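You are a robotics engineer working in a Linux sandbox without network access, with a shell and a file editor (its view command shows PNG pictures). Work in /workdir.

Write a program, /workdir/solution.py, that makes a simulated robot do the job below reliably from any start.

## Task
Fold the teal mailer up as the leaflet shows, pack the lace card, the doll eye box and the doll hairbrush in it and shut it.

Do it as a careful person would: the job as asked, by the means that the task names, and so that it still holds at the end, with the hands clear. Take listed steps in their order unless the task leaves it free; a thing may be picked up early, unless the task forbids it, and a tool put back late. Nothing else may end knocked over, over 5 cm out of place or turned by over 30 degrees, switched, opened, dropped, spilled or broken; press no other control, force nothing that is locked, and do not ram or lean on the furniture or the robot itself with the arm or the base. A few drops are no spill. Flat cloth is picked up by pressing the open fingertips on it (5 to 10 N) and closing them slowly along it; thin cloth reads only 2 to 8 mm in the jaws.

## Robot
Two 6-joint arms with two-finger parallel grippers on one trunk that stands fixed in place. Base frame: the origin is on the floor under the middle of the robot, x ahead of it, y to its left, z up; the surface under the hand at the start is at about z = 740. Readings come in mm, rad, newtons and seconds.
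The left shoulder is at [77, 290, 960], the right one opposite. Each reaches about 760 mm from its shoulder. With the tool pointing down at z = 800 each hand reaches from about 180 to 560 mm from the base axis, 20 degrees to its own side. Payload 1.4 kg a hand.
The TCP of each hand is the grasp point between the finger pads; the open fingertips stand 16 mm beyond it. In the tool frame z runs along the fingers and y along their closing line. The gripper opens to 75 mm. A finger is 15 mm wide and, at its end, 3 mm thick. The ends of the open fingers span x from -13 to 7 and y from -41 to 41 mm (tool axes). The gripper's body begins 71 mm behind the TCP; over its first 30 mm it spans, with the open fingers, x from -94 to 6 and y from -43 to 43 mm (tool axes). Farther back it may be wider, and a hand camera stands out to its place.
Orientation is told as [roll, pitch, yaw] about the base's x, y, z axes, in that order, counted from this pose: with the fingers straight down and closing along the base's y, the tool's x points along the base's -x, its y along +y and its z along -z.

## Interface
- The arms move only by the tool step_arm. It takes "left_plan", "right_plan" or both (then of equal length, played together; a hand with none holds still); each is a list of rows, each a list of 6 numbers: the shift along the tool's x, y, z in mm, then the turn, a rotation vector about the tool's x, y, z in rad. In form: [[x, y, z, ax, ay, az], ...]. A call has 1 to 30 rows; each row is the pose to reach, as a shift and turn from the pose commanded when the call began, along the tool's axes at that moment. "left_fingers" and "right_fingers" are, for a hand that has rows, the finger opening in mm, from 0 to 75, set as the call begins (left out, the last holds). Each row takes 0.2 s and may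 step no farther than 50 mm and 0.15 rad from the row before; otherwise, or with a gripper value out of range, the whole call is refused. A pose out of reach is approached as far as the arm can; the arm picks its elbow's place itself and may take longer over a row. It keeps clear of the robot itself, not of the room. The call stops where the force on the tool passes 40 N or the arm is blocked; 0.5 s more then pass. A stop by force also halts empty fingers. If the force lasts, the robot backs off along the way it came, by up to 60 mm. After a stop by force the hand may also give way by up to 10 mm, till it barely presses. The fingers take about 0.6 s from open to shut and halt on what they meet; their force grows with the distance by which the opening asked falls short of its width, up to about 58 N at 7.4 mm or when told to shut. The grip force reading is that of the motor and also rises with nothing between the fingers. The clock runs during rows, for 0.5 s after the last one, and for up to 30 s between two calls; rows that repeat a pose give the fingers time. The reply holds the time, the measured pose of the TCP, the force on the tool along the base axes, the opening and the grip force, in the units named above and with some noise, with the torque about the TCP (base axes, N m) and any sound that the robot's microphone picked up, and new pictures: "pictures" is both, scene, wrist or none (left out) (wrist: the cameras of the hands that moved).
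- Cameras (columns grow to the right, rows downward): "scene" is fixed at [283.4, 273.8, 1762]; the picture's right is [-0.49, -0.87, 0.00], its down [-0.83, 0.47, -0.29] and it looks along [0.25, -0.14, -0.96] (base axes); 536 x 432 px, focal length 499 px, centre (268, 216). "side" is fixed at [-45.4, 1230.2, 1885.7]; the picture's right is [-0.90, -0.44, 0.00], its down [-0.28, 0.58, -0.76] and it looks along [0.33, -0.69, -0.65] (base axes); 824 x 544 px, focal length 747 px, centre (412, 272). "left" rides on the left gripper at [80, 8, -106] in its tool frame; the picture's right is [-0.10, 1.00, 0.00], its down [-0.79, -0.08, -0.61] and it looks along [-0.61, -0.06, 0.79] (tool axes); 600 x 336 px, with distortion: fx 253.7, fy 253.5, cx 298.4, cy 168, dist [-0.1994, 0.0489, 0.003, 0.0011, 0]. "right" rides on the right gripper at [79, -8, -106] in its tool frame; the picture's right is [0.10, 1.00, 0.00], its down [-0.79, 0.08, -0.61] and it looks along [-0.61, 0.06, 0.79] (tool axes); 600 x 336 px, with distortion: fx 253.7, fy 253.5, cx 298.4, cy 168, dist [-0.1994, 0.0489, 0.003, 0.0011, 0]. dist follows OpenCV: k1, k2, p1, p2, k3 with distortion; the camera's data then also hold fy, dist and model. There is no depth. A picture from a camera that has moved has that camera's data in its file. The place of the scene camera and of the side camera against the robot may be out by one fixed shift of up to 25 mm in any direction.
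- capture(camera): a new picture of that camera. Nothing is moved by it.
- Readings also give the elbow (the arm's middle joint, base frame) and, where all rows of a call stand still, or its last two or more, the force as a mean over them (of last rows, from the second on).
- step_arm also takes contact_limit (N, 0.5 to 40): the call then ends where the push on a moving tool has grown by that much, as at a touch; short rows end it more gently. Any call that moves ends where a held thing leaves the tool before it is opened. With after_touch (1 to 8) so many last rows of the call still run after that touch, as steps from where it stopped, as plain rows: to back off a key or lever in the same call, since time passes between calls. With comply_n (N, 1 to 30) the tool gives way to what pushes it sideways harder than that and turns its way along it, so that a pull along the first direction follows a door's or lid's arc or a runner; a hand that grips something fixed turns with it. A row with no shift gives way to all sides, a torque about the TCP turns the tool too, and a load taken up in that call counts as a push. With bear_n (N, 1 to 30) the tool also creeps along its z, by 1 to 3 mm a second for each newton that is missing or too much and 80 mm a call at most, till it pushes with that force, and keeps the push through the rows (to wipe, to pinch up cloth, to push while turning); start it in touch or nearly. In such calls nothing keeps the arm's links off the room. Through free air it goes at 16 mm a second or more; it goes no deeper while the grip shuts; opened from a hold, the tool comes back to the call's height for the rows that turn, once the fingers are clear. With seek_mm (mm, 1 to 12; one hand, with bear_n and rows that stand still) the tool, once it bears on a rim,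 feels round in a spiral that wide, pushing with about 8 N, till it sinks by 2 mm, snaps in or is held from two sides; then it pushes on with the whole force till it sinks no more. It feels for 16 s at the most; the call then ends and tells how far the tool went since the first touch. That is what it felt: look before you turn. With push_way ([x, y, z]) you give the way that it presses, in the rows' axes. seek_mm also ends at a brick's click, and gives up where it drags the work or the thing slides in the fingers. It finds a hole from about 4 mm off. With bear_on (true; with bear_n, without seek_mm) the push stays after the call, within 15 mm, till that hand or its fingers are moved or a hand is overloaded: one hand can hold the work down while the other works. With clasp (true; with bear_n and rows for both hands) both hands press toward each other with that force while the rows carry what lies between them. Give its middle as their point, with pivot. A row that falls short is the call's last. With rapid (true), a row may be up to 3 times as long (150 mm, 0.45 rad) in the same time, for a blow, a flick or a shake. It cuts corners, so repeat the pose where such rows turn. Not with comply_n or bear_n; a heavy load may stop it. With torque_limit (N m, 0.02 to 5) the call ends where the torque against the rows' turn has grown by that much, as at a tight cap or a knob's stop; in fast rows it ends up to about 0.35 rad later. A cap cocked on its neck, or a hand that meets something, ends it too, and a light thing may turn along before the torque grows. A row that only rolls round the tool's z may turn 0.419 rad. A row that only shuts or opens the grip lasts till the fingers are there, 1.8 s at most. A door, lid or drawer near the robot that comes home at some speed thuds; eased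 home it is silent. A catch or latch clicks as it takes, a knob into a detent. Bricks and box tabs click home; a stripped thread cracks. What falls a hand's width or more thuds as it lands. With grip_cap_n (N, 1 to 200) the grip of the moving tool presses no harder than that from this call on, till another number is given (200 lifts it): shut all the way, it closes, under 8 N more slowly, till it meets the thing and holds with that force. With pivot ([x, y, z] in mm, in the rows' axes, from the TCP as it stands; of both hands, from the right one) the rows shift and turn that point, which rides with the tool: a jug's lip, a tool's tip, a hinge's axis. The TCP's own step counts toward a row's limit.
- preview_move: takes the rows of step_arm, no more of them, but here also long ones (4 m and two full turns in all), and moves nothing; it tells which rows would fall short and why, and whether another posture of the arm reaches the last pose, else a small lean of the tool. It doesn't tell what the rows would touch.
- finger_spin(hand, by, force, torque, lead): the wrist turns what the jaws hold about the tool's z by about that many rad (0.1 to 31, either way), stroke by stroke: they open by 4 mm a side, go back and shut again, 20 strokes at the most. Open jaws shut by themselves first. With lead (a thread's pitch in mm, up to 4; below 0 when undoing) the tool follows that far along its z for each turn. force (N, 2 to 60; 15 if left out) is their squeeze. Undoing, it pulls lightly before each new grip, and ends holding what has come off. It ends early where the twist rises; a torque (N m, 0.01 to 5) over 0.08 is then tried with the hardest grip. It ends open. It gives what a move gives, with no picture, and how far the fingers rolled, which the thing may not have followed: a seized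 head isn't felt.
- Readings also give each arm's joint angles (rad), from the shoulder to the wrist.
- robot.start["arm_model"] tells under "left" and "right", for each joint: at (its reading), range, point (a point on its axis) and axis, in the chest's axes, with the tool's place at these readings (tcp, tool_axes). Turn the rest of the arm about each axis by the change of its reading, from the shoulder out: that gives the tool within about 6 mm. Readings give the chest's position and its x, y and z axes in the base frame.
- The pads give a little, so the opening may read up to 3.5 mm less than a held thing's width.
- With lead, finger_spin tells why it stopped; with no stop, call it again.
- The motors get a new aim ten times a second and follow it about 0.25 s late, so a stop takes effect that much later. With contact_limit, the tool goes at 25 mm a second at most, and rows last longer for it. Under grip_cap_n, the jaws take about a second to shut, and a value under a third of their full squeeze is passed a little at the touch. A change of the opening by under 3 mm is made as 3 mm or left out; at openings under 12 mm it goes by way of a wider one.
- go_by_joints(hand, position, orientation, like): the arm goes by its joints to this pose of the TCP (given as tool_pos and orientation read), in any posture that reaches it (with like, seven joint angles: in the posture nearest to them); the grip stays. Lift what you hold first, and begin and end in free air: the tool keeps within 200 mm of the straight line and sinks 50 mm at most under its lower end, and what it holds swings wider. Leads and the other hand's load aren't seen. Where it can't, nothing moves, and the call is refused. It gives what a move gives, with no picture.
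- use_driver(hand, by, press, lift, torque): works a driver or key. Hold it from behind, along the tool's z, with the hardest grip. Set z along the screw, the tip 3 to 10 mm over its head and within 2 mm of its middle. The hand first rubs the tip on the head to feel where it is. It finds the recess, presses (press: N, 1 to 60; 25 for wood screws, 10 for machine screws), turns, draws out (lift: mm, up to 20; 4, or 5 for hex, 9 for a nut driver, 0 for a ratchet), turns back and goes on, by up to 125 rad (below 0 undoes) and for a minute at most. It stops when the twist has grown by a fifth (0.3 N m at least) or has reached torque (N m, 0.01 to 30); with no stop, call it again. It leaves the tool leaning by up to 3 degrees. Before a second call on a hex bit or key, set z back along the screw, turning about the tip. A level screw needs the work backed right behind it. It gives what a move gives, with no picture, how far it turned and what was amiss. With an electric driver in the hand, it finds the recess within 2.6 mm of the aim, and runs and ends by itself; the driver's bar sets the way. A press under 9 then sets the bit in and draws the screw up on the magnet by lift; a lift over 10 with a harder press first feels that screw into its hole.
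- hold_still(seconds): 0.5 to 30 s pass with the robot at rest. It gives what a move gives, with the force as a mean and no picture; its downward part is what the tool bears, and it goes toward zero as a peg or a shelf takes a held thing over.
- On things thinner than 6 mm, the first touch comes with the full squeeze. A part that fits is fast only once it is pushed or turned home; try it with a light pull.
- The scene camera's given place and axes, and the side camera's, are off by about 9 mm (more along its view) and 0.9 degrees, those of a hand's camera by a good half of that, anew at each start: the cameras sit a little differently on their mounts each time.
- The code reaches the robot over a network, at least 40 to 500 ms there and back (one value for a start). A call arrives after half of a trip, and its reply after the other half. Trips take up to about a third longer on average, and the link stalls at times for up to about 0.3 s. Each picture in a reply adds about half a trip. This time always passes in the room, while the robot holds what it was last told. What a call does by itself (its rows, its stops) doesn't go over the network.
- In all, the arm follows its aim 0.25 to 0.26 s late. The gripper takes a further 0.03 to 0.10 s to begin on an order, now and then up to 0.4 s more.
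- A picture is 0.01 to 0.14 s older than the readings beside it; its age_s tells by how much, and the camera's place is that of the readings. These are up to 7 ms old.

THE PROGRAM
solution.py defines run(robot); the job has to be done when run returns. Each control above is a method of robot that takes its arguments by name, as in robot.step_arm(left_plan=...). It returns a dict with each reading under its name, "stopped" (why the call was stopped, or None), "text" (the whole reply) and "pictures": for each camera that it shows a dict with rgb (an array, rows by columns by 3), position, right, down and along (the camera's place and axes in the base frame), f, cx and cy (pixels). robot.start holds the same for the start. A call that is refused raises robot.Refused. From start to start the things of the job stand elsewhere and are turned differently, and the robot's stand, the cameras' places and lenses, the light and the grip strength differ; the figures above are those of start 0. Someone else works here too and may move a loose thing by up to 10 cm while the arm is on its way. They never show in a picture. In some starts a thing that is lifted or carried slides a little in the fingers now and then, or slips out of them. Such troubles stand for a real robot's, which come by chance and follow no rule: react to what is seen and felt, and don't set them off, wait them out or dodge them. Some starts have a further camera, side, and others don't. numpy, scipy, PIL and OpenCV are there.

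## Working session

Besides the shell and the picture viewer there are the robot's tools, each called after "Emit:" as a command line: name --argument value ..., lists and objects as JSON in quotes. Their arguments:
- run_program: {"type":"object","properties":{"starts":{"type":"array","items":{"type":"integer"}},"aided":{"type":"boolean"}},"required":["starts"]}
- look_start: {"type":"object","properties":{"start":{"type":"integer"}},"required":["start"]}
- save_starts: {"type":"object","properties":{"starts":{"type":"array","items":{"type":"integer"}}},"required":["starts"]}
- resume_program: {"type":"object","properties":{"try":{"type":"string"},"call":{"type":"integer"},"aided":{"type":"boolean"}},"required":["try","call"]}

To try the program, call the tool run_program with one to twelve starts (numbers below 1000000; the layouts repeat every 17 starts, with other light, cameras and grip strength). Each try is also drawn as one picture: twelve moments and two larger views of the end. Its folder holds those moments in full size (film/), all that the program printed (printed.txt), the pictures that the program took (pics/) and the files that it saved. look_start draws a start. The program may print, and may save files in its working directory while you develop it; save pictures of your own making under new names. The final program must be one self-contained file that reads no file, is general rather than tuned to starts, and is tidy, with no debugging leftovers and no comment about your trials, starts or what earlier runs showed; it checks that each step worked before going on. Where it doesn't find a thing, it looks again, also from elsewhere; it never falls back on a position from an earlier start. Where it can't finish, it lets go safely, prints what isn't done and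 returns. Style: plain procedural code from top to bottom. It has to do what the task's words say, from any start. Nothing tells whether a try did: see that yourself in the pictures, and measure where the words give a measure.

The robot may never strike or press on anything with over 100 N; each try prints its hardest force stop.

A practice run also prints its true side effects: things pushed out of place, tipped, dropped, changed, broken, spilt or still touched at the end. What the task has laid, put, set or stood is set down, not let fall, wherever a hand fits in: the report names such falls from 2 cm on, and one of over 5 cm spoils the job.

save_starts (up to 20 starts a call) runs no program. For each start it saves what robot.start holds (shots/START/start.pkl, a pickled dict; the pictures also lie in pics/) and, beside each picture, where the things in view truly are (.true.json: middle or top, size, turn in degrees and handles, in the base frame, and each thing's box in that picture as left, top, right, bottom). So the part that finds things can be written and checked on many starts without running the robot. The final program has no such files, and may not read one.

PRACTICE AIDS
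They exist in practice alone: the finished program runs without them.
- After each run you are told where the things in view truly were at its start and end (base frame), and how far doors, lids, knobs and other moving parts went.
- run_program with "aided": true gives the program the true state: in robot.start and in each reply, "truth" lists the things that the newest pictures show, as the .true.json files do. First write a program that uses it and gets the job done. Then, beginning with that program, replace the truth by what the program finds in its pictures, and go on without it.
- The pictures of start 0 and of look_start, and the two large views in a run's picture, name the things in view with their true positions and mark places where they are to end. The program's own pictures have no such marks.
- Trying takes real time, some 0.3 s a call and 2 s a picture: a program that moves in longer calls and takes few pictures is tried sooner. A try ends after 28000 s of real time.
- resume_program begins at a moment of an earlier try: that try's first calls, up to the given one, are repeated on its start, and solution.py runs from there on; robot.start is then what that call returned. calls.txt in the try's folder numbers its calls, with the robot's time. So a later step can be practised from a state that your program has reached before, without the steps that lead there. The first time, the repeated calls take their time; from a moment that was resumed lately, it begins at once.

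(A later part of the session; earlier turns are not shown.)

```bash
cd /workdir && cat src/i_sides.py src/j_things.py
```

```text
# ---------------------------------------------------------------- the ears and the side walls

def rolled(side, outer, bend):
    """The pose of an inner wall with the outer wall at one angle and the two creases above it bent by another in all."""
    top = np.interp(bend, (20, 40, 125, 180), (0, 8, 11, 90))
    angles = {f"{side} outer": outer, f"{side} top": top, f"{side} inner": bend - top}
    return panel_poses(refolded(angles))[f"{side} inner"], angles


def side_pose(side, outer, bend, lean, opening, reach, u=-12, pitch=27):
    """The pose of a hand whose inner fingertip bears on an inner wall, reach mm from its end."""
    s, M = SIDES[side], rolled(side, outer, bend)[0]
    R = turn(way(0, -np.radians(pitch * np.interp(outer, (20, 90), (0.1, 1))))) @ aimed(-90 * s, lean, 180)
    if outer + bend < 66:
        point = apply(M, (u, 248.2 * s, 0)) + reach * leaning(bearing(-90 * s), 24) + way(0, 2.5 * s, -2)
    else:
        point = apply(M, (u, (248.2 - reach) * s, np.interp(bend, (90, 150), (-3.5, 0))))
    return tip_at(R, point + R[:, 1] * np.sign(R[:, 1] @ way(0, s, -1)) * opening / 2)


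def raising_steps(side):
    """(outer, bend, lean, opening, reach) on the way from under an inner wall to astride the upright side."""
    rest = S.mailer.angles[f"{side} inner"]
    reach = np.clip((70 * np.sin(np.radians(rest)) - 7) / np.cos(np.radians(24)), 10, 20)
    rows = [(0, rest, 34, 0), (3, rest + 4, 34, 0), (8, rest + 8, 34, 0), (14, rest + 12, 34, 0), (21, rest + 15, 34, 0), (30, 40, 34, 0),
            (38, 43, 34, 0), (46, 45, 34, 0), (54, 46, 34, 0), (62, 47, 34, 0), (70, 48, 33, 0), (77, 49, 30, 0), (84, 50, 26, 0), (90, 53, 22, 0),
            (90, 62, 14, 0), (90, 72, 7, 0), (90, 74, 7, 18), (90, 75, 7, 36), (90, 76, 7, 54), (90, 77, 7, 70)]
    return [(*row, reach) for row in rows] + [(90, 88, 6, 70, 16), (90, 99, 5, 68, 14), (90, 110, 4, 63, 12)]


def ear_pull(hand, opening, height, v=95):
    return resting(slanted(0, -12 * SIDES[hand], 90 * SIDES[hand]), spot(0, v * SIDES[hand], height), opening)


def hold_floor(hand):
    """Presses the floor down, out of the way of the other hand at work on its own side."""
    if hand == "left":
        press_down(hand, aimed(-40, 17, 171), spot(-19, 27, CARD))
    else:
        press_down(hand, aimed(45, 20, 194), spot(-8, -29, CARD))


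# How the hand slants (see slanted) while it sweeps an ear: with the ear open, half way and far in.
EAR_SLANTS = {"left front ear": vec([(24, -39, 92), (27, -44, 135), (-2, -29, 99)]),
              "left back ear": vec([(1, -51, 156), (27, -39, 226), (30, -41, 258)]),
              "right front ear": vec([(26, 32, -89), (26, 46, -140), (-12, 37, -96)]),
              "right back ear": vec([(5, 53, -157), (23, 39, -226), (29, 43, -249)])}


def fold_ear(side, wall):
    s, name = SIDES[side], f"{side} {wall} ear"
    point = (73.5 if wall == "back" else -73.5, s * 136.5, -4)

    def attitude_at(angle):
        return slanted(*[np.interp(angle, (10, 85, 165), column) for column in EAR_SLANTS[name].T])

    def pose_at(angle):
        return tip_at(attitude_at(angle), apply(panel_at(name, angle), point) + UP * np.interp(angle, (-45, -10), (8, 0)))

    slide_blank(WALLS_PLACE, 10)
    hold_floor(other(side))
    travel(side, raised(pose_at(-38), way(0, 22 * s, 24)), 0)
    follow(side, [pose_at(-38), pose_at(-22)], step=8)
    angles = (-8, 4, 16, 30, 48, 68, 90, 110, 128, 144, 156, 165)
    sweep(side, name, point, attitude_at, angles, [(0, 0, np.interp(a, (0, 100, 165), (0.6, 1, 2.4))) for a in angles], (1, 1, 2.5))
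    follow(side, [pose_at(a) for a in (150, 130, 110, 90, 70)], step=12)
    S.mailer.angles[name] = 88
    lift_off(other(side))


def lead_side(side, steps, push, most):
    for outer, bend, lean, opening, reach in steps:
        guide(side, [side_pose(side, outer, bend, lean, opening, reach)], rolled(side, outer, bend)[0][:3, :3], push, most, fingers=opening)
        S.mailer.angles.update(rolled(side, outer, bend)[1])


def raise_side(side):
    steps = raising_steps(side)
    first = side_pose(side, *steps[0])
    start = tip_at(first[:3, :3], spot(-12, (187 + 70.2 * np.cos(np.radians(steps[0][1]))) * SIDES[side], 5))
    travel(side, raised(start, 28 * UP), 0)
    follow(side, [start, first], step=6)
    lead_side(side, steps[1:], (0, 0, 1.7), (1, 3, 3))


def raise_side_again(side):
    """Takes a side that has sprung back between the fingers and stands it up."""
    outer = S.mailer.angles[f"{side} outer"]
    first = side_pose(side, outer, 108, 92 - outer, 68, 24)
    travel(side, raised(first, -40 * first[:3, 2] + 10 * UP), 68)
    follow(side, [first], step=6)
    steps = [(angle, 108, 92 - angle, 48, 24) for angle in np.linspace(outer, 91, 7)]
    lead_side(side, steps + [(91, 114, 2, 49, 21), (90, 120, 3, 52, 16)], (0, 0, 0.3), (1, 3, 1))


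def pull_walls_up(hand):
    """Presses on the top edges of both ears of the hand's own side and draws them together, which stands their walls up."""
    travel(hand, ear_pull(hand, 75, 100), 75)
    follow(hand, [ear_pull(hand, 75, 79)], step=8)
    follow(hand, [ear_pull(hand, 75, 73)] * 2, step=3, push=[0 * UP, -3 * UP])
    for t in np.r_[np.linspace(0.1, 1, 10), 1]:
        guide(hand, [ear_pull(hand, 75 - 40 * t, 73 - 10 * t, 95)], np.eye(3), -(4 + 12 * t) * UP, (3, 3, 0), fingers=75 - 40 * t)
    S.mailer.angles.update(front=86, back=86)


def release_ears(hand):
    """Swings the ears under the fingertips back in before it leaves them."""
    for v in (95, 91, 87, 84, 84):
        guide(hand, [ear_pull(hand, 35, 62, v)], np.eye(3), way(0, -1.5 * SIDES[hand], -8), (3, 3, 0))
    lift_off(hand, 40)


PALM = vec(8, 0, -68)


def astride(side, v, z):
    return tip_at(slanted(33, 0, 180), spot(14, v * SIDES[side], z))


def latch_side(side):
    """Presses a side's top down with the palm while the fingers close gently on its two walls, till the tabs click."""
    def press(force, **options):
        follow(side, [astride(side, 94.5, max(fingertip(side)[2] - TABLE, 11))], push=-force * UP, **{"rest": 3, **options})

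    arm, S.clicks = S.arms[side], 0
    for step in ((90, 122, 3, 55, 13, -4, 29), (90, 130, 2, 51, 12, 4, 31), (90, 140, 1, 45, 12, 12, 33)):
        guide(side, [side_pose(side, *step)], rolled(side, *step[:2])[0][:3, :3], (0, 0, 1.5), (2, 3, 4), fingers=step[3])
    guide(side, [astride(side, 79, 30), astride(side, 81, 25)], np.eye(3), -UP, (2, 2, 3))
    follow(side, [astride(side, 94, 20)], step=3, fingers=15, rest=6, push=-2 * UP)
    if S.reply[side + "_grip_width"] > 21:
        raise Trouble(f"the {side} inner wall is jammed")
    arm.contact = PALM
    for light in (9, 15, 5):
        press(light, fingers=15, grip_cap_n=200)
        for squeeze in (3, 7, 13):
            if S.reply[side + "_grip_width"] > 10.3:
                press(light, fingers=0, grip_cap_n=squeeze, rest=8)
        for force in (16, 19, 22, 24, 26):
            if S.clicks < 2:
                press(force, grip_cap_n=3)
        if S.clicks >= 2:
            break
    press(22, fingers=15, grip_cap_n=200)
    press(25)
    follow(side, [astride(side, 94.5, 14)])
    arm.contact = TIP
    follow(side, [astride(side, 94.5, 16)], fingers=26)
    follow(side, [astride(side, 94.5, 16), raised(astride(side, 94.5, 92), way(-36, 0))], step=12)
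    S.mailer.angles.update(side_angles(side, *((90, 180) if S.clicks else (51, 115))))


def fold_side(side):
    slide_blank(WALLS_PLACE, 11)
    hold_floor(other(side))
    if S.mailer.angles[f"{side} inner"] < 60:
        raise_side(side)
    else:
        raise_side_again(side)
    if side == "left":
        lift_off("right")
        pull_walls_up("right")
        latch_side(side)
        release_ears("right")
    else:
        latch_side(side)
        lift_off("left", 90)


# ---------------------------------------------------------------- moving the things

# Where each thing can be gripped: how far along it, the fingers' turn against it (degrees), its width there, and the cost.
GRIPS = {"lace card": [(0, 0, 44, 0)], "doll eye box": [(0, 0, 40, 0), (0, 90, 52, 2)], "doll hairbrush": [(-12, 0, 13, 0), (-28, 0, 13, 2)]}
PACKING_PLACE = vec(385, 72, 0)
SLOTS = {"lace card": (5, 44), "doll eye box": (0, -45), "doll hairbrush": (4, -1)}


def make_grasps(name):
    """Ways to grip a thing, the best first, with the hand's pose in the thing's frame. Those of cost 0 fit in the mailer."""
    grasps = []
    for (along, twist, width, cost), flip, skew, pitch, roll in product(
            GRIPS[name], (0, 180), (0, 15, -15, 30, -30, 42, -42, 54, -54), (29, 22, 36, 40, 44, 10, 0, -12), (0, 9, -9, 17, -17)):
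        span = width / np.cos(np.radians(skew)) + 22 * np.tan(np.radians(abs(skew)))
        if span > 67 or span * np.sin(np.radians(abs(roll))) > 11 or (abs(skew) > 15 and along == -12):
            continue
        ahead = turn([0, 0, np.radians(twist + flip + skew)])[:, 0]
        R, opening = turn(np.radians(roll) * ahead) @ attitude(leaning(ahead, pitch), -ahead), min(span + 26, 75)
        grasps.append(SimpleNamespace(
            hold=resting(R, vec(along, 0, 1.5) + pitch / 9 * ahead, opening), opening=opening, width=width, span=span, pitch=pitch,
            turn=twist + flip + skew, cost=cost + abs(skew) / 10 + abs(roll) / 5 + max(abs(pitch - 29) - 7, 0) / 7))
    return sorted(grasps, key=lambda grasp: (grasp.cost, abs(grasp.pitch - 29)))


def above(pose, height=45):
    """A pose over another; far out, it is drawn a little toward the arm's base."""
    inward = (S.arms["right"].points[0] - pose[:3, 3]) * (1, 1, 0)
    return raised(pose, height * (UP + np.interp(np.linalg.norm(inward), (380, 480), (0, 0.25)) * unit(inward)))


def is_free(pose, opening, room, elbow=38):
    """Whether the right hand has room in a pose and over it, with its elbow bent by so many degrees or more."""
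    wrist = apply(pose, [-44, 0, -166]) - S.arms["right"].points[0]
    q = posture("right", pose) if np.hypot(*wrist[:2]) < 590 else None
    if q is None or room(q, opening) < 4:
        return False
    high, miss = motor_angles("right", above(pose), q)
    return miss < 1 and room(high, 75) > 4 and min(q[ELBOW], high[ELBOW]) > np.radians(elbow)


def choose_grasp(name, place):
    room, grasps = surroundings("right", name), make_grasps(name)
    for elbow in (32, 24):
        for grasp in grasps:
            if is_free(on_table(*place) @ grasp.hold, grasp.opening, room, elbow):
                return grasp
    raise Trouble(f"there is no way to grip the {name}")


def spare_room(middles, goal):
    """How far balls on the table are from the mailer, on its way to a goal, and from where its right flap is taken up."""
    stops = [SimpleNamespace(place=place, angles=S.mailer.angles) for place in np.linspace(S.mailer.place, goal, 5)]
    gaps = [panel_gaps(vec(list(panel_poses(stop).values())), middles - 6 * UP, THING_BALL).min(0) for stop in stops]
    if S.mailer.angles["right outer"] < 45:
        gaps.append(box_gaps((vec(-68, -300, 0), vec(62, -240, 20), 0), apply(inverse(on_table(*goal)), middles), THING_BALL))
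    return np.min(gaps, 0)


def choose_spot(name, grasp, goal):
    """A place on the table where a thing is out of the way and easy to grip again."""
    base, ranked, room = S.arms["right"].points[0], [], surroundings("right", name)
    others = np.vstack([thing_balls(n, place) for n, place in S.things.items() if n != name] + [1e4 * UP])
    for x in np.arange(S.station[0] - 195, 641, 12):
        rows = vec(list(product([x], np.arange(S.station[1] - 200, -20, 12), np.radians([0, 17, -17, 35, -35, 60, -60, 90, -90]))))
        places = np.c_[rows[:, :2], np.arctan2(rows[:, 1] - base[1], x - base[0]) + rows[:, 2] - np.radians(grasp.turn)]
        middles, reach = np.vstack([thing_balls(name, place) for place in places]), np.hypot(x - base[0], rows[:, 1] - base[1])
        gaps = [cdist(middles, others).min(1) - 30, middles[:, 0] - S.station[0] + 228, spare_room(middles, goal) - 5]
        gaps = np.min(gaps + [box_gaps(box, middles, THING_BALL) for box in S.obstacles], 0).reshape(len(rows), -1).min(1)
        merits = np.minimum(gaps, 18) + np.minimum(gaps, 70) / 10 - abs(reach - 430) / 30 - 4 * abs(rows[:, 2]) - 9 * (rows[:, 1] < S.station[1])
        ranked += [(merit, place) for merit, place, gap in zip(merits, places, gaps) if gap > 7]
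    places = np.zeros((0, 3))
    for _, place in sorted(ranked, key=lambda row: -row[0]):
        if not (abs(places - place) < (20, 20, 0.35)).all(1).any():
            places = np.vstack([places, place])
    for laters in ([later for later in make_grasps(name) if later.cost == 0], [grasp]):
        for place in places:
            if is_free(on_table(*place) @ grasp.hold, grasp.span + 14, room):
                if any(is_free(on_table(*place) @ later.hold, later.opening + 6, room) for later in laters):
                    return place
    raise Trouble(f"there is no room to put the {name} aside")


def approach(name):
    """Brings the open right hand over a thing, looking until that stays where it is. Gives the grasp."""
    grasp = None
    for _ in range(5):
        if name not in S.things:
            find_things([name])
        planned = S.things[name]
        grasp = choose_grasp(name, planned)
        travel("right", above(on_table(*planned) @ grasp.hold), 75)
        view = take_view("right")
        fit, place = locate_thing(view, name, planned, 25)
        if fit < SURE:
            fit, place = locate_thing(view, name, planned, 120)
        if fit < SURE:
            del S.things[name]
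            continue
        if name != "doll hairbrush":
            place[2] = planned[2] + wrap(place[2] - planned[2], np.pi)
        S.things[name] = place
        near = np.hypot(*(place - planned)[:2]) < 14 and abs(wrap(place[2] - planned[2])) < 0.25
        if near and is_free(on_table(*place) @ grasp.hold, grasp.opening, surroundings("right", name), 22):
            return grasp
    raise Trouble(f"the {name} was not found again from close by")


def pick_up(name, grasp):
    pose, arm = on_table(*S.things[name]) @ grasp.hold, S.arms["right"]
    follow("right", [above(pose, 22)], step=10, fingers=grasp.opening)
    settle("right", 1.5)
    follow("right", [above(pose, 10), pose], step=5, push=[0 * UP, -1.5 * UP])
    if fingertip("right")[2] > apply(pose, TIP)[2] + 6:
        raise Trouble(f"the fingers came down on the {name}")
    follow("right", [pose], fingers=0, push=-1.5 * UP, rest=8, grip_cap_n=14)
    if not grasp.width - 7 < S.reply["right_grip_width"] < grasp.span + 7:
        raise Trouble(f"the fingers did not close on the {name}")
    S.taken = (name, S.things[name], pose)
    arm.load = apply(inverse(pose), thing_balls(name, S.things.pop(name)))
    follow("right", [pose, above(pose, 12), above(pose)], step=9)


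def put_down(pose, top):
    """Lowers what the right hand holds from a pose on top to one below, lets go of it and rises again."""
    width, rise = S.reply["right_grip_width"], unit(top[:3, 3] - pose[:3, 3])
    follow("right", [raised(pose, 14 * rise)], step=12)
    settle("right", 1.5)
    follow("right", [pose], step=4, push=-UP)
    S.arms["right"].load = np.zeros((0, 3))
    follow("right", [pose], fingers=width + 13, rest=3, grip_cap_n=200)
    follow("right", [raised(pose, 22 * rise), top], step=10)


def put_on_table(name, place, pose):
    travel("right", above(pose))
    put_down(pose, above(pose))
    S.things[name] = place


def put_aside(name, grasp, goal):
    place = choose_spot(name, grasp, goal)
    pick_up(name, grasp)
    put_on_table(name, place, on_table(*place) @ grasp.hold)


def put_in(name, grasp):
    """Sets a thing in its slot, with the hand leaning clear of the lid and of the nearer side wall."""
    travel("left", PARKED["left"])
    pick_up(name, grasp)
    u, v = SLOTS[name]
    tilt = np.radians([v / 11, grasp.pitch - 29, 0])
    slot = frame(turn(tilt), (u, v, CARD + abs(tilt[:2]) @ SIZES[name][::-1] / 2))
    pose = on_table(*S.mailer.place) @ slot @ on_table(0, 0, -np.radians(grasp.turn), 0) @ grasp.hold
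    travel("right", raised(pose, 98 * UP))
    make_sure("right")
    put_down(pose, raised(pose, 98 * UP))


def clear_way(goal):
    """Puts aside the things that lie where the blank is to be slid and worked on."""
    for _ in range(9):
        in_way = [name for name, place in S.things.items() if spare_room(thing_balls(name, place), goal).min() < 9]
        if not in_way:
            return
        name = min(in_way, key=lambda n: S.things[n][0])
        try:
            put_aside(name, approach(name), goal)
        except Trouble as trouble:
            back_off(trouble)
        find_things(LOOKS, look())
    raise Trouble("the things could not be put aside")


def is_packed(name, views):
    """Whether the pictures show something other than teal card in a thing's slot."""
    points = vec([spot(*(SLOTS[name] + vec(u, v)), CARD + 10) for u in range(-20, 21, 10) for v in (-6, 0, 6)])
    covered = [False]
    for view in views:
        pixels = project(view.picture, view.camera, points)
        clear = (ray_hits(panel_poses(S.mailer), view.camera[:3, 3], points).min(1) > 1) & (sample(view.free, pixels) > 0.9)
        covered += list(sample(view.tint, pixels)[clear] < 0.22)
    return np.mean(covered) > 0.45


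def pack(name):
    for _ in range(8):
        try:
            slide_box(PACKING_PLACE)
            grasp = approach(name)
            if grasp.cost == 0:
                put_in(name, grasp)
            else:
                put_aside(name, grasp, S.mailer.place)
        except Trouble as trouble:
            back_off(trouble)
        views = look()
        if name not in S.things and is_packed(name, views):
            return S.packed.append(name)
        find_things([name], views)
    raise Trouble(f"the {name} is not packed")
```

```bash
cd /workdir && cat src/k_lid.py src/l_run.py dev/harness.py dev/x.py mk.sh dev/lg.py dev/show.py
```

```text
# ---------------------------------------------------------------- the lid

LID_PLACE = vec(395, 85, np.radians(-6))


def wall_grip(hand, clear=False):
    """The pose of a hand astride its own side wall, or clear above it; once the wing is folded it keeps to the front."""
    pitch, u, low, high = (44, -19, 55, 165) if S.mailer.angles[f"{hand} wing"] > 45 else (32, -4, 42, 102)
    return tip_at(slanted(pitch, 0, 180), spot(u, 94.5 * SIDES[hand], high if clear else low))


def hold_side(hand, goal):
    """Takes hold of the hand's own side wall, slides the mailer to a place by it and presses it down."""
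    travel(hand, wall_grip(hand, clear=True), 40)
    make_sure(hand)
    follow(hand, [wall_grip(hand)], step=10)
    settle(hand)
    follow(hand, [wall_grip(hand)], fingers=0, rest=6, grip_cap_n=40)
    if not 5 < S.reply[hand + "_grip_width"] < 13:
        raise Trouble(f"the {hand} fingers did not close on the side wall")
    poses = []
    for S.mailer.place in np.linspace(S.mailer.place, goal, 6)[1:]:
        poses.append(wall_grip(hand))
    follow(hand, poses, step=8)
    settle(hand)
    follow(hand, [wall_grip(hand)], push=-5 * UP)


def leave_side(hand):
    follow(hand, [wall_grip(hand)])
    follow(hand, [wall_grip(hand)], fingers=40, rest=2, grip_cap_n=200)
    follow(hand, [wall_grip(hand, clear=True)], step=10)


def slide_box(goal):
    if np.hypot(*(S.mailer.place - goal)[:2]) > 12 or abs(S.mailer.place[2] - goal[2]) > 0.08:
        hand = "right" if S.mailer.place[1] < 130 else "left"
        hold_side(hand, goal)
        leave_side(hand)
        look()


def hold_for_lid(hand):
    """Holds the mailer by a side wall where both hands reach its lid, and checks that with the free hand's camera."""
    hold_side(hand, LID_PLACE)
    look(hands=[other(hand)])


def tuck_grip(angle, opening=CARD, back=0.0):
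    """The pose of the right hand with its outer pad on the tuck, or so far back from there; it turns along up to 75 degrees."""
    pointing = vec(-0.707, 0.707, 0)
    R = panel_at("tuck", min(angle, 75))[:3, :3] @ attitude(pointing, vec(-1, 0, 0))
    inward = panel_at("tuck", min(angle, 75))[:3, 2]
    return tip_at(R, apply(panel_at("tuck", angle), (294, -42, 0)) + inward * opening / 2 - back * R[:, 2], vec(3.5, 0, 16))


def bend_tuck():
    """Takes the tuck by its right corner and turns it forward; then one pad alone pushes it farther."""
    hold_for_lid("left")
    start = S.mailer.angles["tuck"]
    travel("right", tuck_grip(start, back=70), 36)
    follow("right", [tuck_grip(start)], step=10)
    settle("right")
    follow("right", [tuck_grip(start)], fingers=0, rest=5)
    for angle in np.linspace(start, 75, 10)[1:]:
        guide("right", [tuck_grip(angle)], np.eye(3), way(1.2, 0), (2, 1, 1))
    for angle in np.linspace(75, 108, 6)[1:]:
        opening = 0.8 * (angle - 68)
        guide("right", [tuck_grip(angle, opening)], np.eye(3), way(1.2, 0, -3.8), (1.5, 1, 2), fingers=opening)
    follow("right", [tuck_grip(angle, opening) for angle in (95, 80)] + [raised(tuck_grip(72, opening), 8 * UP)], step=8)
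    follow("right", [raised(tuck_grip(72, opening, 70), 10 * UP)], step=12)
    S.mailer.angles["tuck"] = 56
    stand_by("right")
    leave_side("left")


def wing_pose(side, angle):
    """The pose and opening of a hand with its front fingertip on a wing's back and the other behind the lid."""
    s = SIDES[side]
    point = apply(panel_at(f"{side} wing", angle), (192, 135 * s, -1.7))
    pointing = leaning(bearing(-s * np.interp(angle, (45, 130), (76, 90))), 55 if side == "left" else 82)
    R = attitude(pointing, np.cross(way(-1, 0), pointing))
    backward = R[:, 1] * np.sign(R[:, 1] @ way(1, 0))
    opening = np.clip((spot(62, 0, 0) - point) @ way(1, 0) + np.interp(angle, (0, 60, 90, 130, 165), (110, 50, 25, 8, 0)), 0, 75)
    return tip_at(R, point + backward * (opening / 2 + 1.7)), opening


def fold_wing(side):
    hold_for_lid(other(side))
    name, start = f"{side} wing", S.mailer.angles[f"{side} wing"]
    travel(side, raised(wing_pose(side, start - 25)[0], way(5, 40 * SIDES[side], 10)), 75)
    follow(side, [wing_pose(side, start - 20)[0], wing_pose(side, start - 6)[0]], step=8)
    for angle in np.r_[np.arange(start, 121, 10), 128, 136, 143, 150, 156, 161, 165]:
        pose, opening = wing_pose(side, angle)
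        push = np.interp(angle, (0, 100, 140), (1.3, 2, 0))
        guide(side, [pose], panel_at(name, angle)[:3, :3], (0, 0, push), (1, 1, 2), fingers=opening)
    for angle in (150, 130, 110, 90, 70):
        pose, opening = wing_pose(side, angle)
        follow(side, [pose], step=10, fingers=opening, rest=0)
    follow(side, [raised(pose, way(0, 45 * SIDES[side], 10))], step=12)
    S.mailer.angles[name] = 88
    stand_by(side)
    leave_side(other(side))


def corner_pose(lid, tuck, tilt, margin=0.0):
    """The right hand's pose and opening with one fingertip on the tuck and the other on the lid, or so far behind it."""
    poses = panel_poses(refolded({"lid": lid, "tuck": tuck}))
    point = apply(inverse(poses["lid"]) @ poses["tuck"], (286, -48, 0))
    T = turn([0, np.radians(tilt), 0])
    opening = point[2] / T[2, 2] + margin
    R = T @ attitude(vec(-0.74, 0.67, 0), vec(0, -1, 0))
    return poses["lid"] @ tip_at(R, point + T @ vec(4.5, 0, -opening / 2)), opening


def lid_press(lid, above=0.0):
    point = apply(panel_at("lid", lid), (236, 34, 0))
    return resting(slanted(8, -24, 90), point + above * UP)


def pinch_tuck():
    """Presses the tuck down with one fingertip and pinches it against the lid."""
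    start = S.mailer.angles["tuck"]
    first, opening = corner_pose(0, start, 0, 14)
    travel("right", raised(first, way(0, -10, 45)), opening)
    follow("right", [raised(first, 6 * UP)], step=10)
    settle("right")
    for tuck in np.linspace(start, 119, 8):
        pose, opening = corner_pose(0, tuck, np.interp(tuck, (60, 119), (0, 14)), np.interp(tuck, (60, 90, 115), (14, 7, 0)))
        guide("right", [pose], np.eye(3), way(0.6, 0, -np.interp(tuck - start, (0, 35), (1.2, 3))), (1.5, 1.5, 3), fingers=opening)
    S.mailer.angles["tuck"], S.arms["right"].extra = 119, np.zeros(3)


def shut_lid():
    """Swings the pinched lid down till the tuck is inside; the other hand then presses it home."""
    hold_for_lid("left")
    pinch_tuck()
    leave_side("left")
    stand_by("left")
    for lid in range(7, 71, 7):
        pose, opening = corner_pose(lid, 119, np.interp(lid, (0, 30, 70), (14, 24, 28)))
        guide("right", [pose], np.eye(3), way(np.interp(lid, (0, 30, 60), (-0.5, 0.3, 0.6)), 0, -np.interp(lid, (0, 30, 60), (4, 4, 2.5))), (1.5, 1.5, 1.5), fingers=opening)
    S.mailer.angles["lid"] = 70
    look(["lid"], ["left"])
    if S.mailer.angles["lid"] < 50:
        raise Trouble("the lid slipped from the fingers")
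    travel("left", lid_press(70, 30), 0)
    follow("left", [lid_press(70, 6), lid_press(70)], step=5, push=[0 * UP, -1.5 * UP])
    follow("right", [raised(pose, way(-4, 0, 10))], step=5, fingers=opening + 24, rest=2)
    follow("right", [raised(pose, way(-10, 0, 14) - 60 * pose[:3, 2])], step=10)
    S.mailer.angles["tuck"] = 95
    for lid in (75, 80, 85, 90):
        guide("left", [lid_press(lid)], np.eye(3), -1.5 * UP, (1, 1, 3))
    bear("left", -6 * UP)
    S.mailer.angles.update(lid=90, tuck=90)
    lift_off("left", 50)


# ---------------------------------------------------------------- the job

def fold(names, least, step, *arguments):
    """Repeats a step till the pictures show these folds at so many degrees or more."""
    for tries_left in range(4, -1, -1):
        if min(S.mailer.angles[name] for name in names) >= least:
            return
        if not tries_left:
            raise Trouble(f"the mailer's {names[0]} would not fold")
        try:
            step(*arguments)
        except Trouble as trouble:
            back_off(trouble)
        look(names)


def do_job():
    for name in CREASES:
        fold([name], 11, crease, name)
    fold(["back"], 66, fold_back_wall)
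    fold(["front"], 66, fold_front_wall)
    for side, wall in product(("right", "left"), ("front", "back")):
        fold([f"{side} {wall} ear"], 72, fold_ear, side, wall)
    for side in HANDS:
        fold([f"{side} outer"], 80, fold_side, side)
    for name in LOOKS:
        if name not in S.packed:
            pack(name)
    for side in HANDS:
        fold([f"{side} wing"], 82, fold_wing, side)
    fold(["tuck"], 50, bend_tuck)
    fold(["lid"], 84, shut_lid)


def run(robot):
    begin(robot)
    try:
        get_ready()
        do_job()
    except Trouble as trouble:
        back_off(trouble)
        print("Not finished:", trouble)
# ---- development harness (not part of the final program)
import pickle, os, time, json, copy, traceback
np.set_printoptions(precision=1, suppress=True, linewidth=200)
LOG=[]; NCALL=[0]; TRUTH={}; VIEWS=[]; DEBUG=set(); STOP=[None]
I=lambda x:' '.join(f'{v:.0f}' for v in x)
def tname(k): return k.replace(' wall top',' top').replace(' wall','').replace('lid wing','wing').replace('tuck flap','tuck')
short=lambda k:''.join(w[0].upper() for w in k.split()[:-1])+k.split()[-1]
_call=call
def call(name,**a):
    r=_call(name,**a); NCALL[0]+=1
    for t in r.get('truth',[]): TRUTH[tname(t['name'].replace('teal mailer ',''))]=dict(t,n=NCALL[0])
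    if r.get('stopped') and 'left the tool' not in r['stopped']: print('STOPPED',NCALL[0],r['stopped'])
    for l in r['text'].split('\n'):
        if 'out of reach' in l: print('  REACH',NCALL[0],l[:6],l[55:160])
        if any(w in l.lower() for w in('sound','click','thud','heard')): print('  SOUND',NCALL[0],l)
    LOG.append(dict(n=NCALL[0],name=name,r={k:v for k,v in r.items() if k!='pictures'},true={h:true_pose(h) for h in HANDS},q={h:S.arms[h].q.copy() for h in HANDS},aim={h:S.arms[h].aim.copy() for h in HANDS},goal={h:getattr(S.arms[h],'goal',None) for h in HANDS}))
    return r
_take=take_view
def take_view(name):
    v=_take(name); v.n=NCALL[0]; v.truth={k:t for k,t in TRUTH.items() if t['n']==NCALL[0]}
    w=copy.copy(v); del w.teal,w.bright,w.tint,w.free; w.mailer=copy.deepcopy(S.mailer); w.hands={h:true_pose(h) for h in HANDS}; w.qs={h:S.arms[h].q.copy() for h in HANDS}; w.openings={h:S.reply[h+'_grip_width'] for h in HANDS}; VIEWS.append(w); return v
def checkpoint():
    call('hold_still',seconds=0.5)
    pickle.dump({k:v for k,v in vars(S).items() if k!='robot'},open(f'ck_{NCALL[0]}.pkl','wb')); return NCALL[0]
def restore(robot):
    import glob
    for f in sorted(glob.glob('/workdir/runs/*/ck_[0-9]*.pkl'),reverse=True):
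        if os.path.basename(f)!='ck_%d.pkl'%RESUME[1] or not os.path.basename(os.path.dirname(f)).startswith('%03d_'%RESUME[0]): continue
        vars(S).update(pickle.load(open(f,'rb'))); S.robot=robot; NCALL[0]=RESUME[1]
        for a in S.arms.values(): a.usable=a.limits.copy(); a.usable[2,0]=np.radians(21)
        if abs(robot.start['time_s']-S.reply['time_s'])>.3: print('TIME MISMATCH',robot.start['time_s'],S.reply['time_s'])
        return
    raise SystemExit('no checkpoint')
def dump(): pickle.dump(dict(log=LOG,views=VIEWS,S={k:v for k,v in vars(S).items() if k!='robot'}),open('log.pkl','wb'))
def note(label,cams=('scene',),only=None):
    n0=NCALL[0]; [take_view(c) for c in cams]
    m=TRUTH.get('teal mailer',{}); A={k:t['now'] for k,t in TRUTH.items() if 'now' in t and t['n']>n0 and k in FOLDS}
    print(f"  {label} [{NCALL[0]}] {I(m.get('centre',[]))} y{m.get('yaw',0)+90:.0f} t{m.get('tilt')}",' '.join(f"{short(k)}={a:.0f}" for k,a in sorted(A.items()) if abs(a)>1.5 and (not only or any(o in k for o in only))))
def here(h): return apply(inverse(on_table(*S.mailer.place)),fingertip(h))
def rep(h,s,c=('side',),only=None): note(f'{s} push {I(S.arms[h].push)}|tip {I(here(h))}|lag {I(apply(S.arms[h].goal,TIP)-fingertip(h))}|w{S.reply[h+"_grip_width"]:.0f}',c,only)
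SHARE=[]; _read=read_mailer
def read_mailer(*a,**k): r=_read(*a,**k); SHARE.append(r); return r
_look=look; LAST={}; LAGS={}
def look(changed=(),hands=HANDS):
    n0=NCALL[0]; SHARE.clear(); who=traceback.extract_stack(limit=2)[0].name
    try: views=_look(changed,hands)
    finally:
        m=TRUTH.get('teal mailer'); A=S.mailer.angles; p=S.mailer.place
        T={k:t['now'] for k,t in TRUTH.items() if 'now' in t and t['n']>n0 and k in FOLDS}
        off=f" off {I(p[:2]-m['centre'][:2]+vec(3.5,-4))} {np.degrees(p[2])-90-m['yaw']:.0f}"+(f" TILT{m['tilt']}" if m.get('tilt') else '') if m and m['n']>n0 else ''
        show=[k for k in FOLDS if k in changed or abs(A[k]-T.get(k,A[k]))>5 or abs(A[k]-LAST.get(k,0))>6]; LAST.update(A)
        print(f"{who[:9]} t{S.reply['time_s']:.0f} ({I(p[:2])} {np.degrees(p[2]):.0f}){off} s"+','.join('%.0f'%(100*s) for s in SHARE),' '.join(f"{short(k)}={A[k]:.0f}"+(f"/{T[k]:.0f}" if k in T else '') for k in show),*[f'{k[:6]}~{v:.0f}' for k,v in LAGS.items()],end=' '); LAGS.clear()
    print('ck',checkpoint() if len(hands)==2 else '-')
    if STOP[0] and STOP[0](): raise SystemExit
    return views
_sure=make_sure
def make_sure(hand):
    view=take_view(hand); f,e=rim_counts([view],[view.camera],S.mailer,PANELS,6)
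    if f.sum()<.75*e.sum(): print('  sure',NCALL[0],f.sum(),e.sum())
    if f.sum()<0.45*e.sum()-10: raise Trouble("the mailer is not where it was")
_locate=locate_thing; FITS=[]
def locate_thing(view,name,middle,reach):
    f,p=_locate(view,name,middle,reach); t=TRUTH.get(name); FITS.append(f"{name[-4:]}:{view.name[0]}{100*f:.0f}"+(f"({I(p[:2]-t['centre'][:2])} {wrap(np.degrees(p[2])-t['yaw'],360 if 'brush' in name else 180):.0f})" if t else '')); return f,p
def flush(label):
    print(' ',label,*FITS); FITS.clear()
_find=find_things
def find_things(*a,**k):
    try: _find(*a,**k)
    finally: flush('find')
_pick=pick_up
def pick_up(name,grasp):
    try: _pick(name,grasp)
    finally: flush(f"pick[{NCALL[0]}] c{grasp.cost:.1f} p{grasp.pitch} t{grasp.turn} w{S.reply['right_grip_width']:.0f}")
_back=back_off
def back_off(trouble):
    print('  at',NCALL[0],[f.name for f in traceback.extract_tb(trouble.__traceback__)][1:],end=' '); _back(trouble)
_ready=get_ready
def get_ready():
    _ready(); print('ready',len(S.sightings),'station',I(S.station),'ck',checkpoint())
_run=run; RESUME=None
def run(robot):
    t=time.time()
    try:
        if RESUME: restore(robot); main()
        else: _run(robot)
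    except SystemExit: pass
    except Trouble as e: print('TROUBLE',e)
    finally: dump(); print('real',round(time.time()-t),'cpu',round(time.process_time()),'sim',S.reply['time_s'])
def main(): do_job()
_guide=guide; WATCH=dict(every=0,cams=('scene',),only=None,n=0)
def guide(hand,poses,axes,pushes,most,step=8,fingers=None):
    c=len(poses)
    for pose,R,push in zip(poses,np.broadcast_to(axes,(c,3,3)),np.broadcast_to(pushes,(c,3))):
        _guide(hand,[pose],R,push,most,step,fingers); WATCH['n']+=1
        who=[f.name for f in traceback.extract_stack() if f.name not in('sweep','guide','lead_side')][-1]; LAGS[who]=max(LAGS.get(who,0),np.linalg.norm(apply(pose,TIP)-fingertip(hand)))
        if WATCH['every'] and (WATCH['n']-1)%WATCH['every']==0: rep(hand,hand[0],WATCH['cams'],WATCH['only'])
def end_of(side,label,cams=('scene','side')):
    n0=NCALL[0]
    for c in cams:
        take_view(c)
        if all(TRUTH.get(f'{side} {k}',{}).get('n',0)>n0 for k in('outer','top','inner')): break
    A={k:TRUTH[k]['now'] for k in FOLDS if k in TRUTH and TRUTH[k]['n']>n0 and 'now' in TRUTH[k]}; g=lambda k:A.get(f'{side} {k}',np.nan)
    o,t,i=np.radians([g('outer'),g('top'),g('inner')]); v=73*np.cos(o)+7*np.cos(o+t)+70.2*np.cos(o+t+i); z=73*np.sin(o)+7*np.sin(o+t)+70.2*np.sin(o+t+i)
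    print(f"  {label} [{NCALL[0]}] o{g('outer'):.0f} t{g('top'):.0f} i{g('inner'):.0f} end {v+7:.1f} {z-2.8:.1f} | tip {I(here(side))} w{S.reply[side+'_grip_width']:.1f} g{S.reply[side+'_grip_force']:.0f} F{I(S.reply[side+'_contact_force'])} clicks {S.clicks}")
RESUME=(74,1164)
def main():
    WATCH.update(every=1,cams=('scene','side'),only=('lid','tuck','back')); shut_lid(); look(['lid','tuck'])
#!/bin/bash
cd /workdir; cat src/*.py dev/harness.py "$@" > solution.py; python3 -m py_compile solution.py
# lg.py run hand lo hi [ck]: tip in the mailer's frame (of checkpoint ck), error, force
exec(open('/workdir/dev/off.py').read())
L=load(sys.argv[1]); h=sys.argv[2]; lo,hi=int(sys.argv[3]),int(sys.argv[4]); B=np.eye(4); B[2,3]=-740
if len(sys.argv)>5:
    r,c=sys.argv[5].split(':'); from_run(r,c); B=inverse(on_table(*S.mailer.place))
I=lambda x:' '.join('%d'%round(v) for v in x)
for e in L['log']:
    if lo<=e['n']<=hi and e['name']!='capture':
        t=apply(B@e['true'][h],TIP); g=apply(B@e['goal'][h],TIP); r=e['r']
        print(e['n'],'tip',I(t),'| err',I(t-g),'| rot %d'%np.degrees(np.linalg.norm(rotvec_of(e['true'][h][:3,:3].T@e['goal'][h][:3,:3]))),'| F',I(r[h+'_contact_force']),'| w',r[h+'_grip_width'],(r['stopped'] or '')[:60],'CLICK'*r['text'].count('click'))
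import sys; sys.path.insert(0,'/workdir/dev')
from util import *
if __name__=='__main__':
    # show.py run cols scale crop(x0,y0,x1,y1|-) n | lo-hi[:cam] ...
    V=load(sys.argv[1])['views']; cols=int(sys.argv[2]); sc=float(sys.argv[3]); crop=sys.argv[4]; ims=[]
    for a in sys.argv[5:]:
        r=a.split(':'); lo,hi=map(int,(r[0].split('-')*2)[:2])
        for v in V:
            if lo<=v.n<=hi and (len(r)<2 or v.name in r[1]):
                im=v.picture['rgb']
                if v.name in('left','right'): im=im[::-1,::-1]
                if crop!='-': x0,y0,x1,y1=map(int,crop.split(',')); im=im[y0:y1,x0:x1]
                im=cv2.resize(im,None,fx=sc,fy=sc,interpolation=cv2.INTER_CUBIC if sc>1 else cv2.INTER_AREA); im=(255*(im/255)**.8).astype(np.uint8)
                cv2.putText(im,f'{v.n} {v.name}',(3,14),0,.5,(255,255,0),1); ims.append(im)
    wr('a',grid(ims,cols))
```

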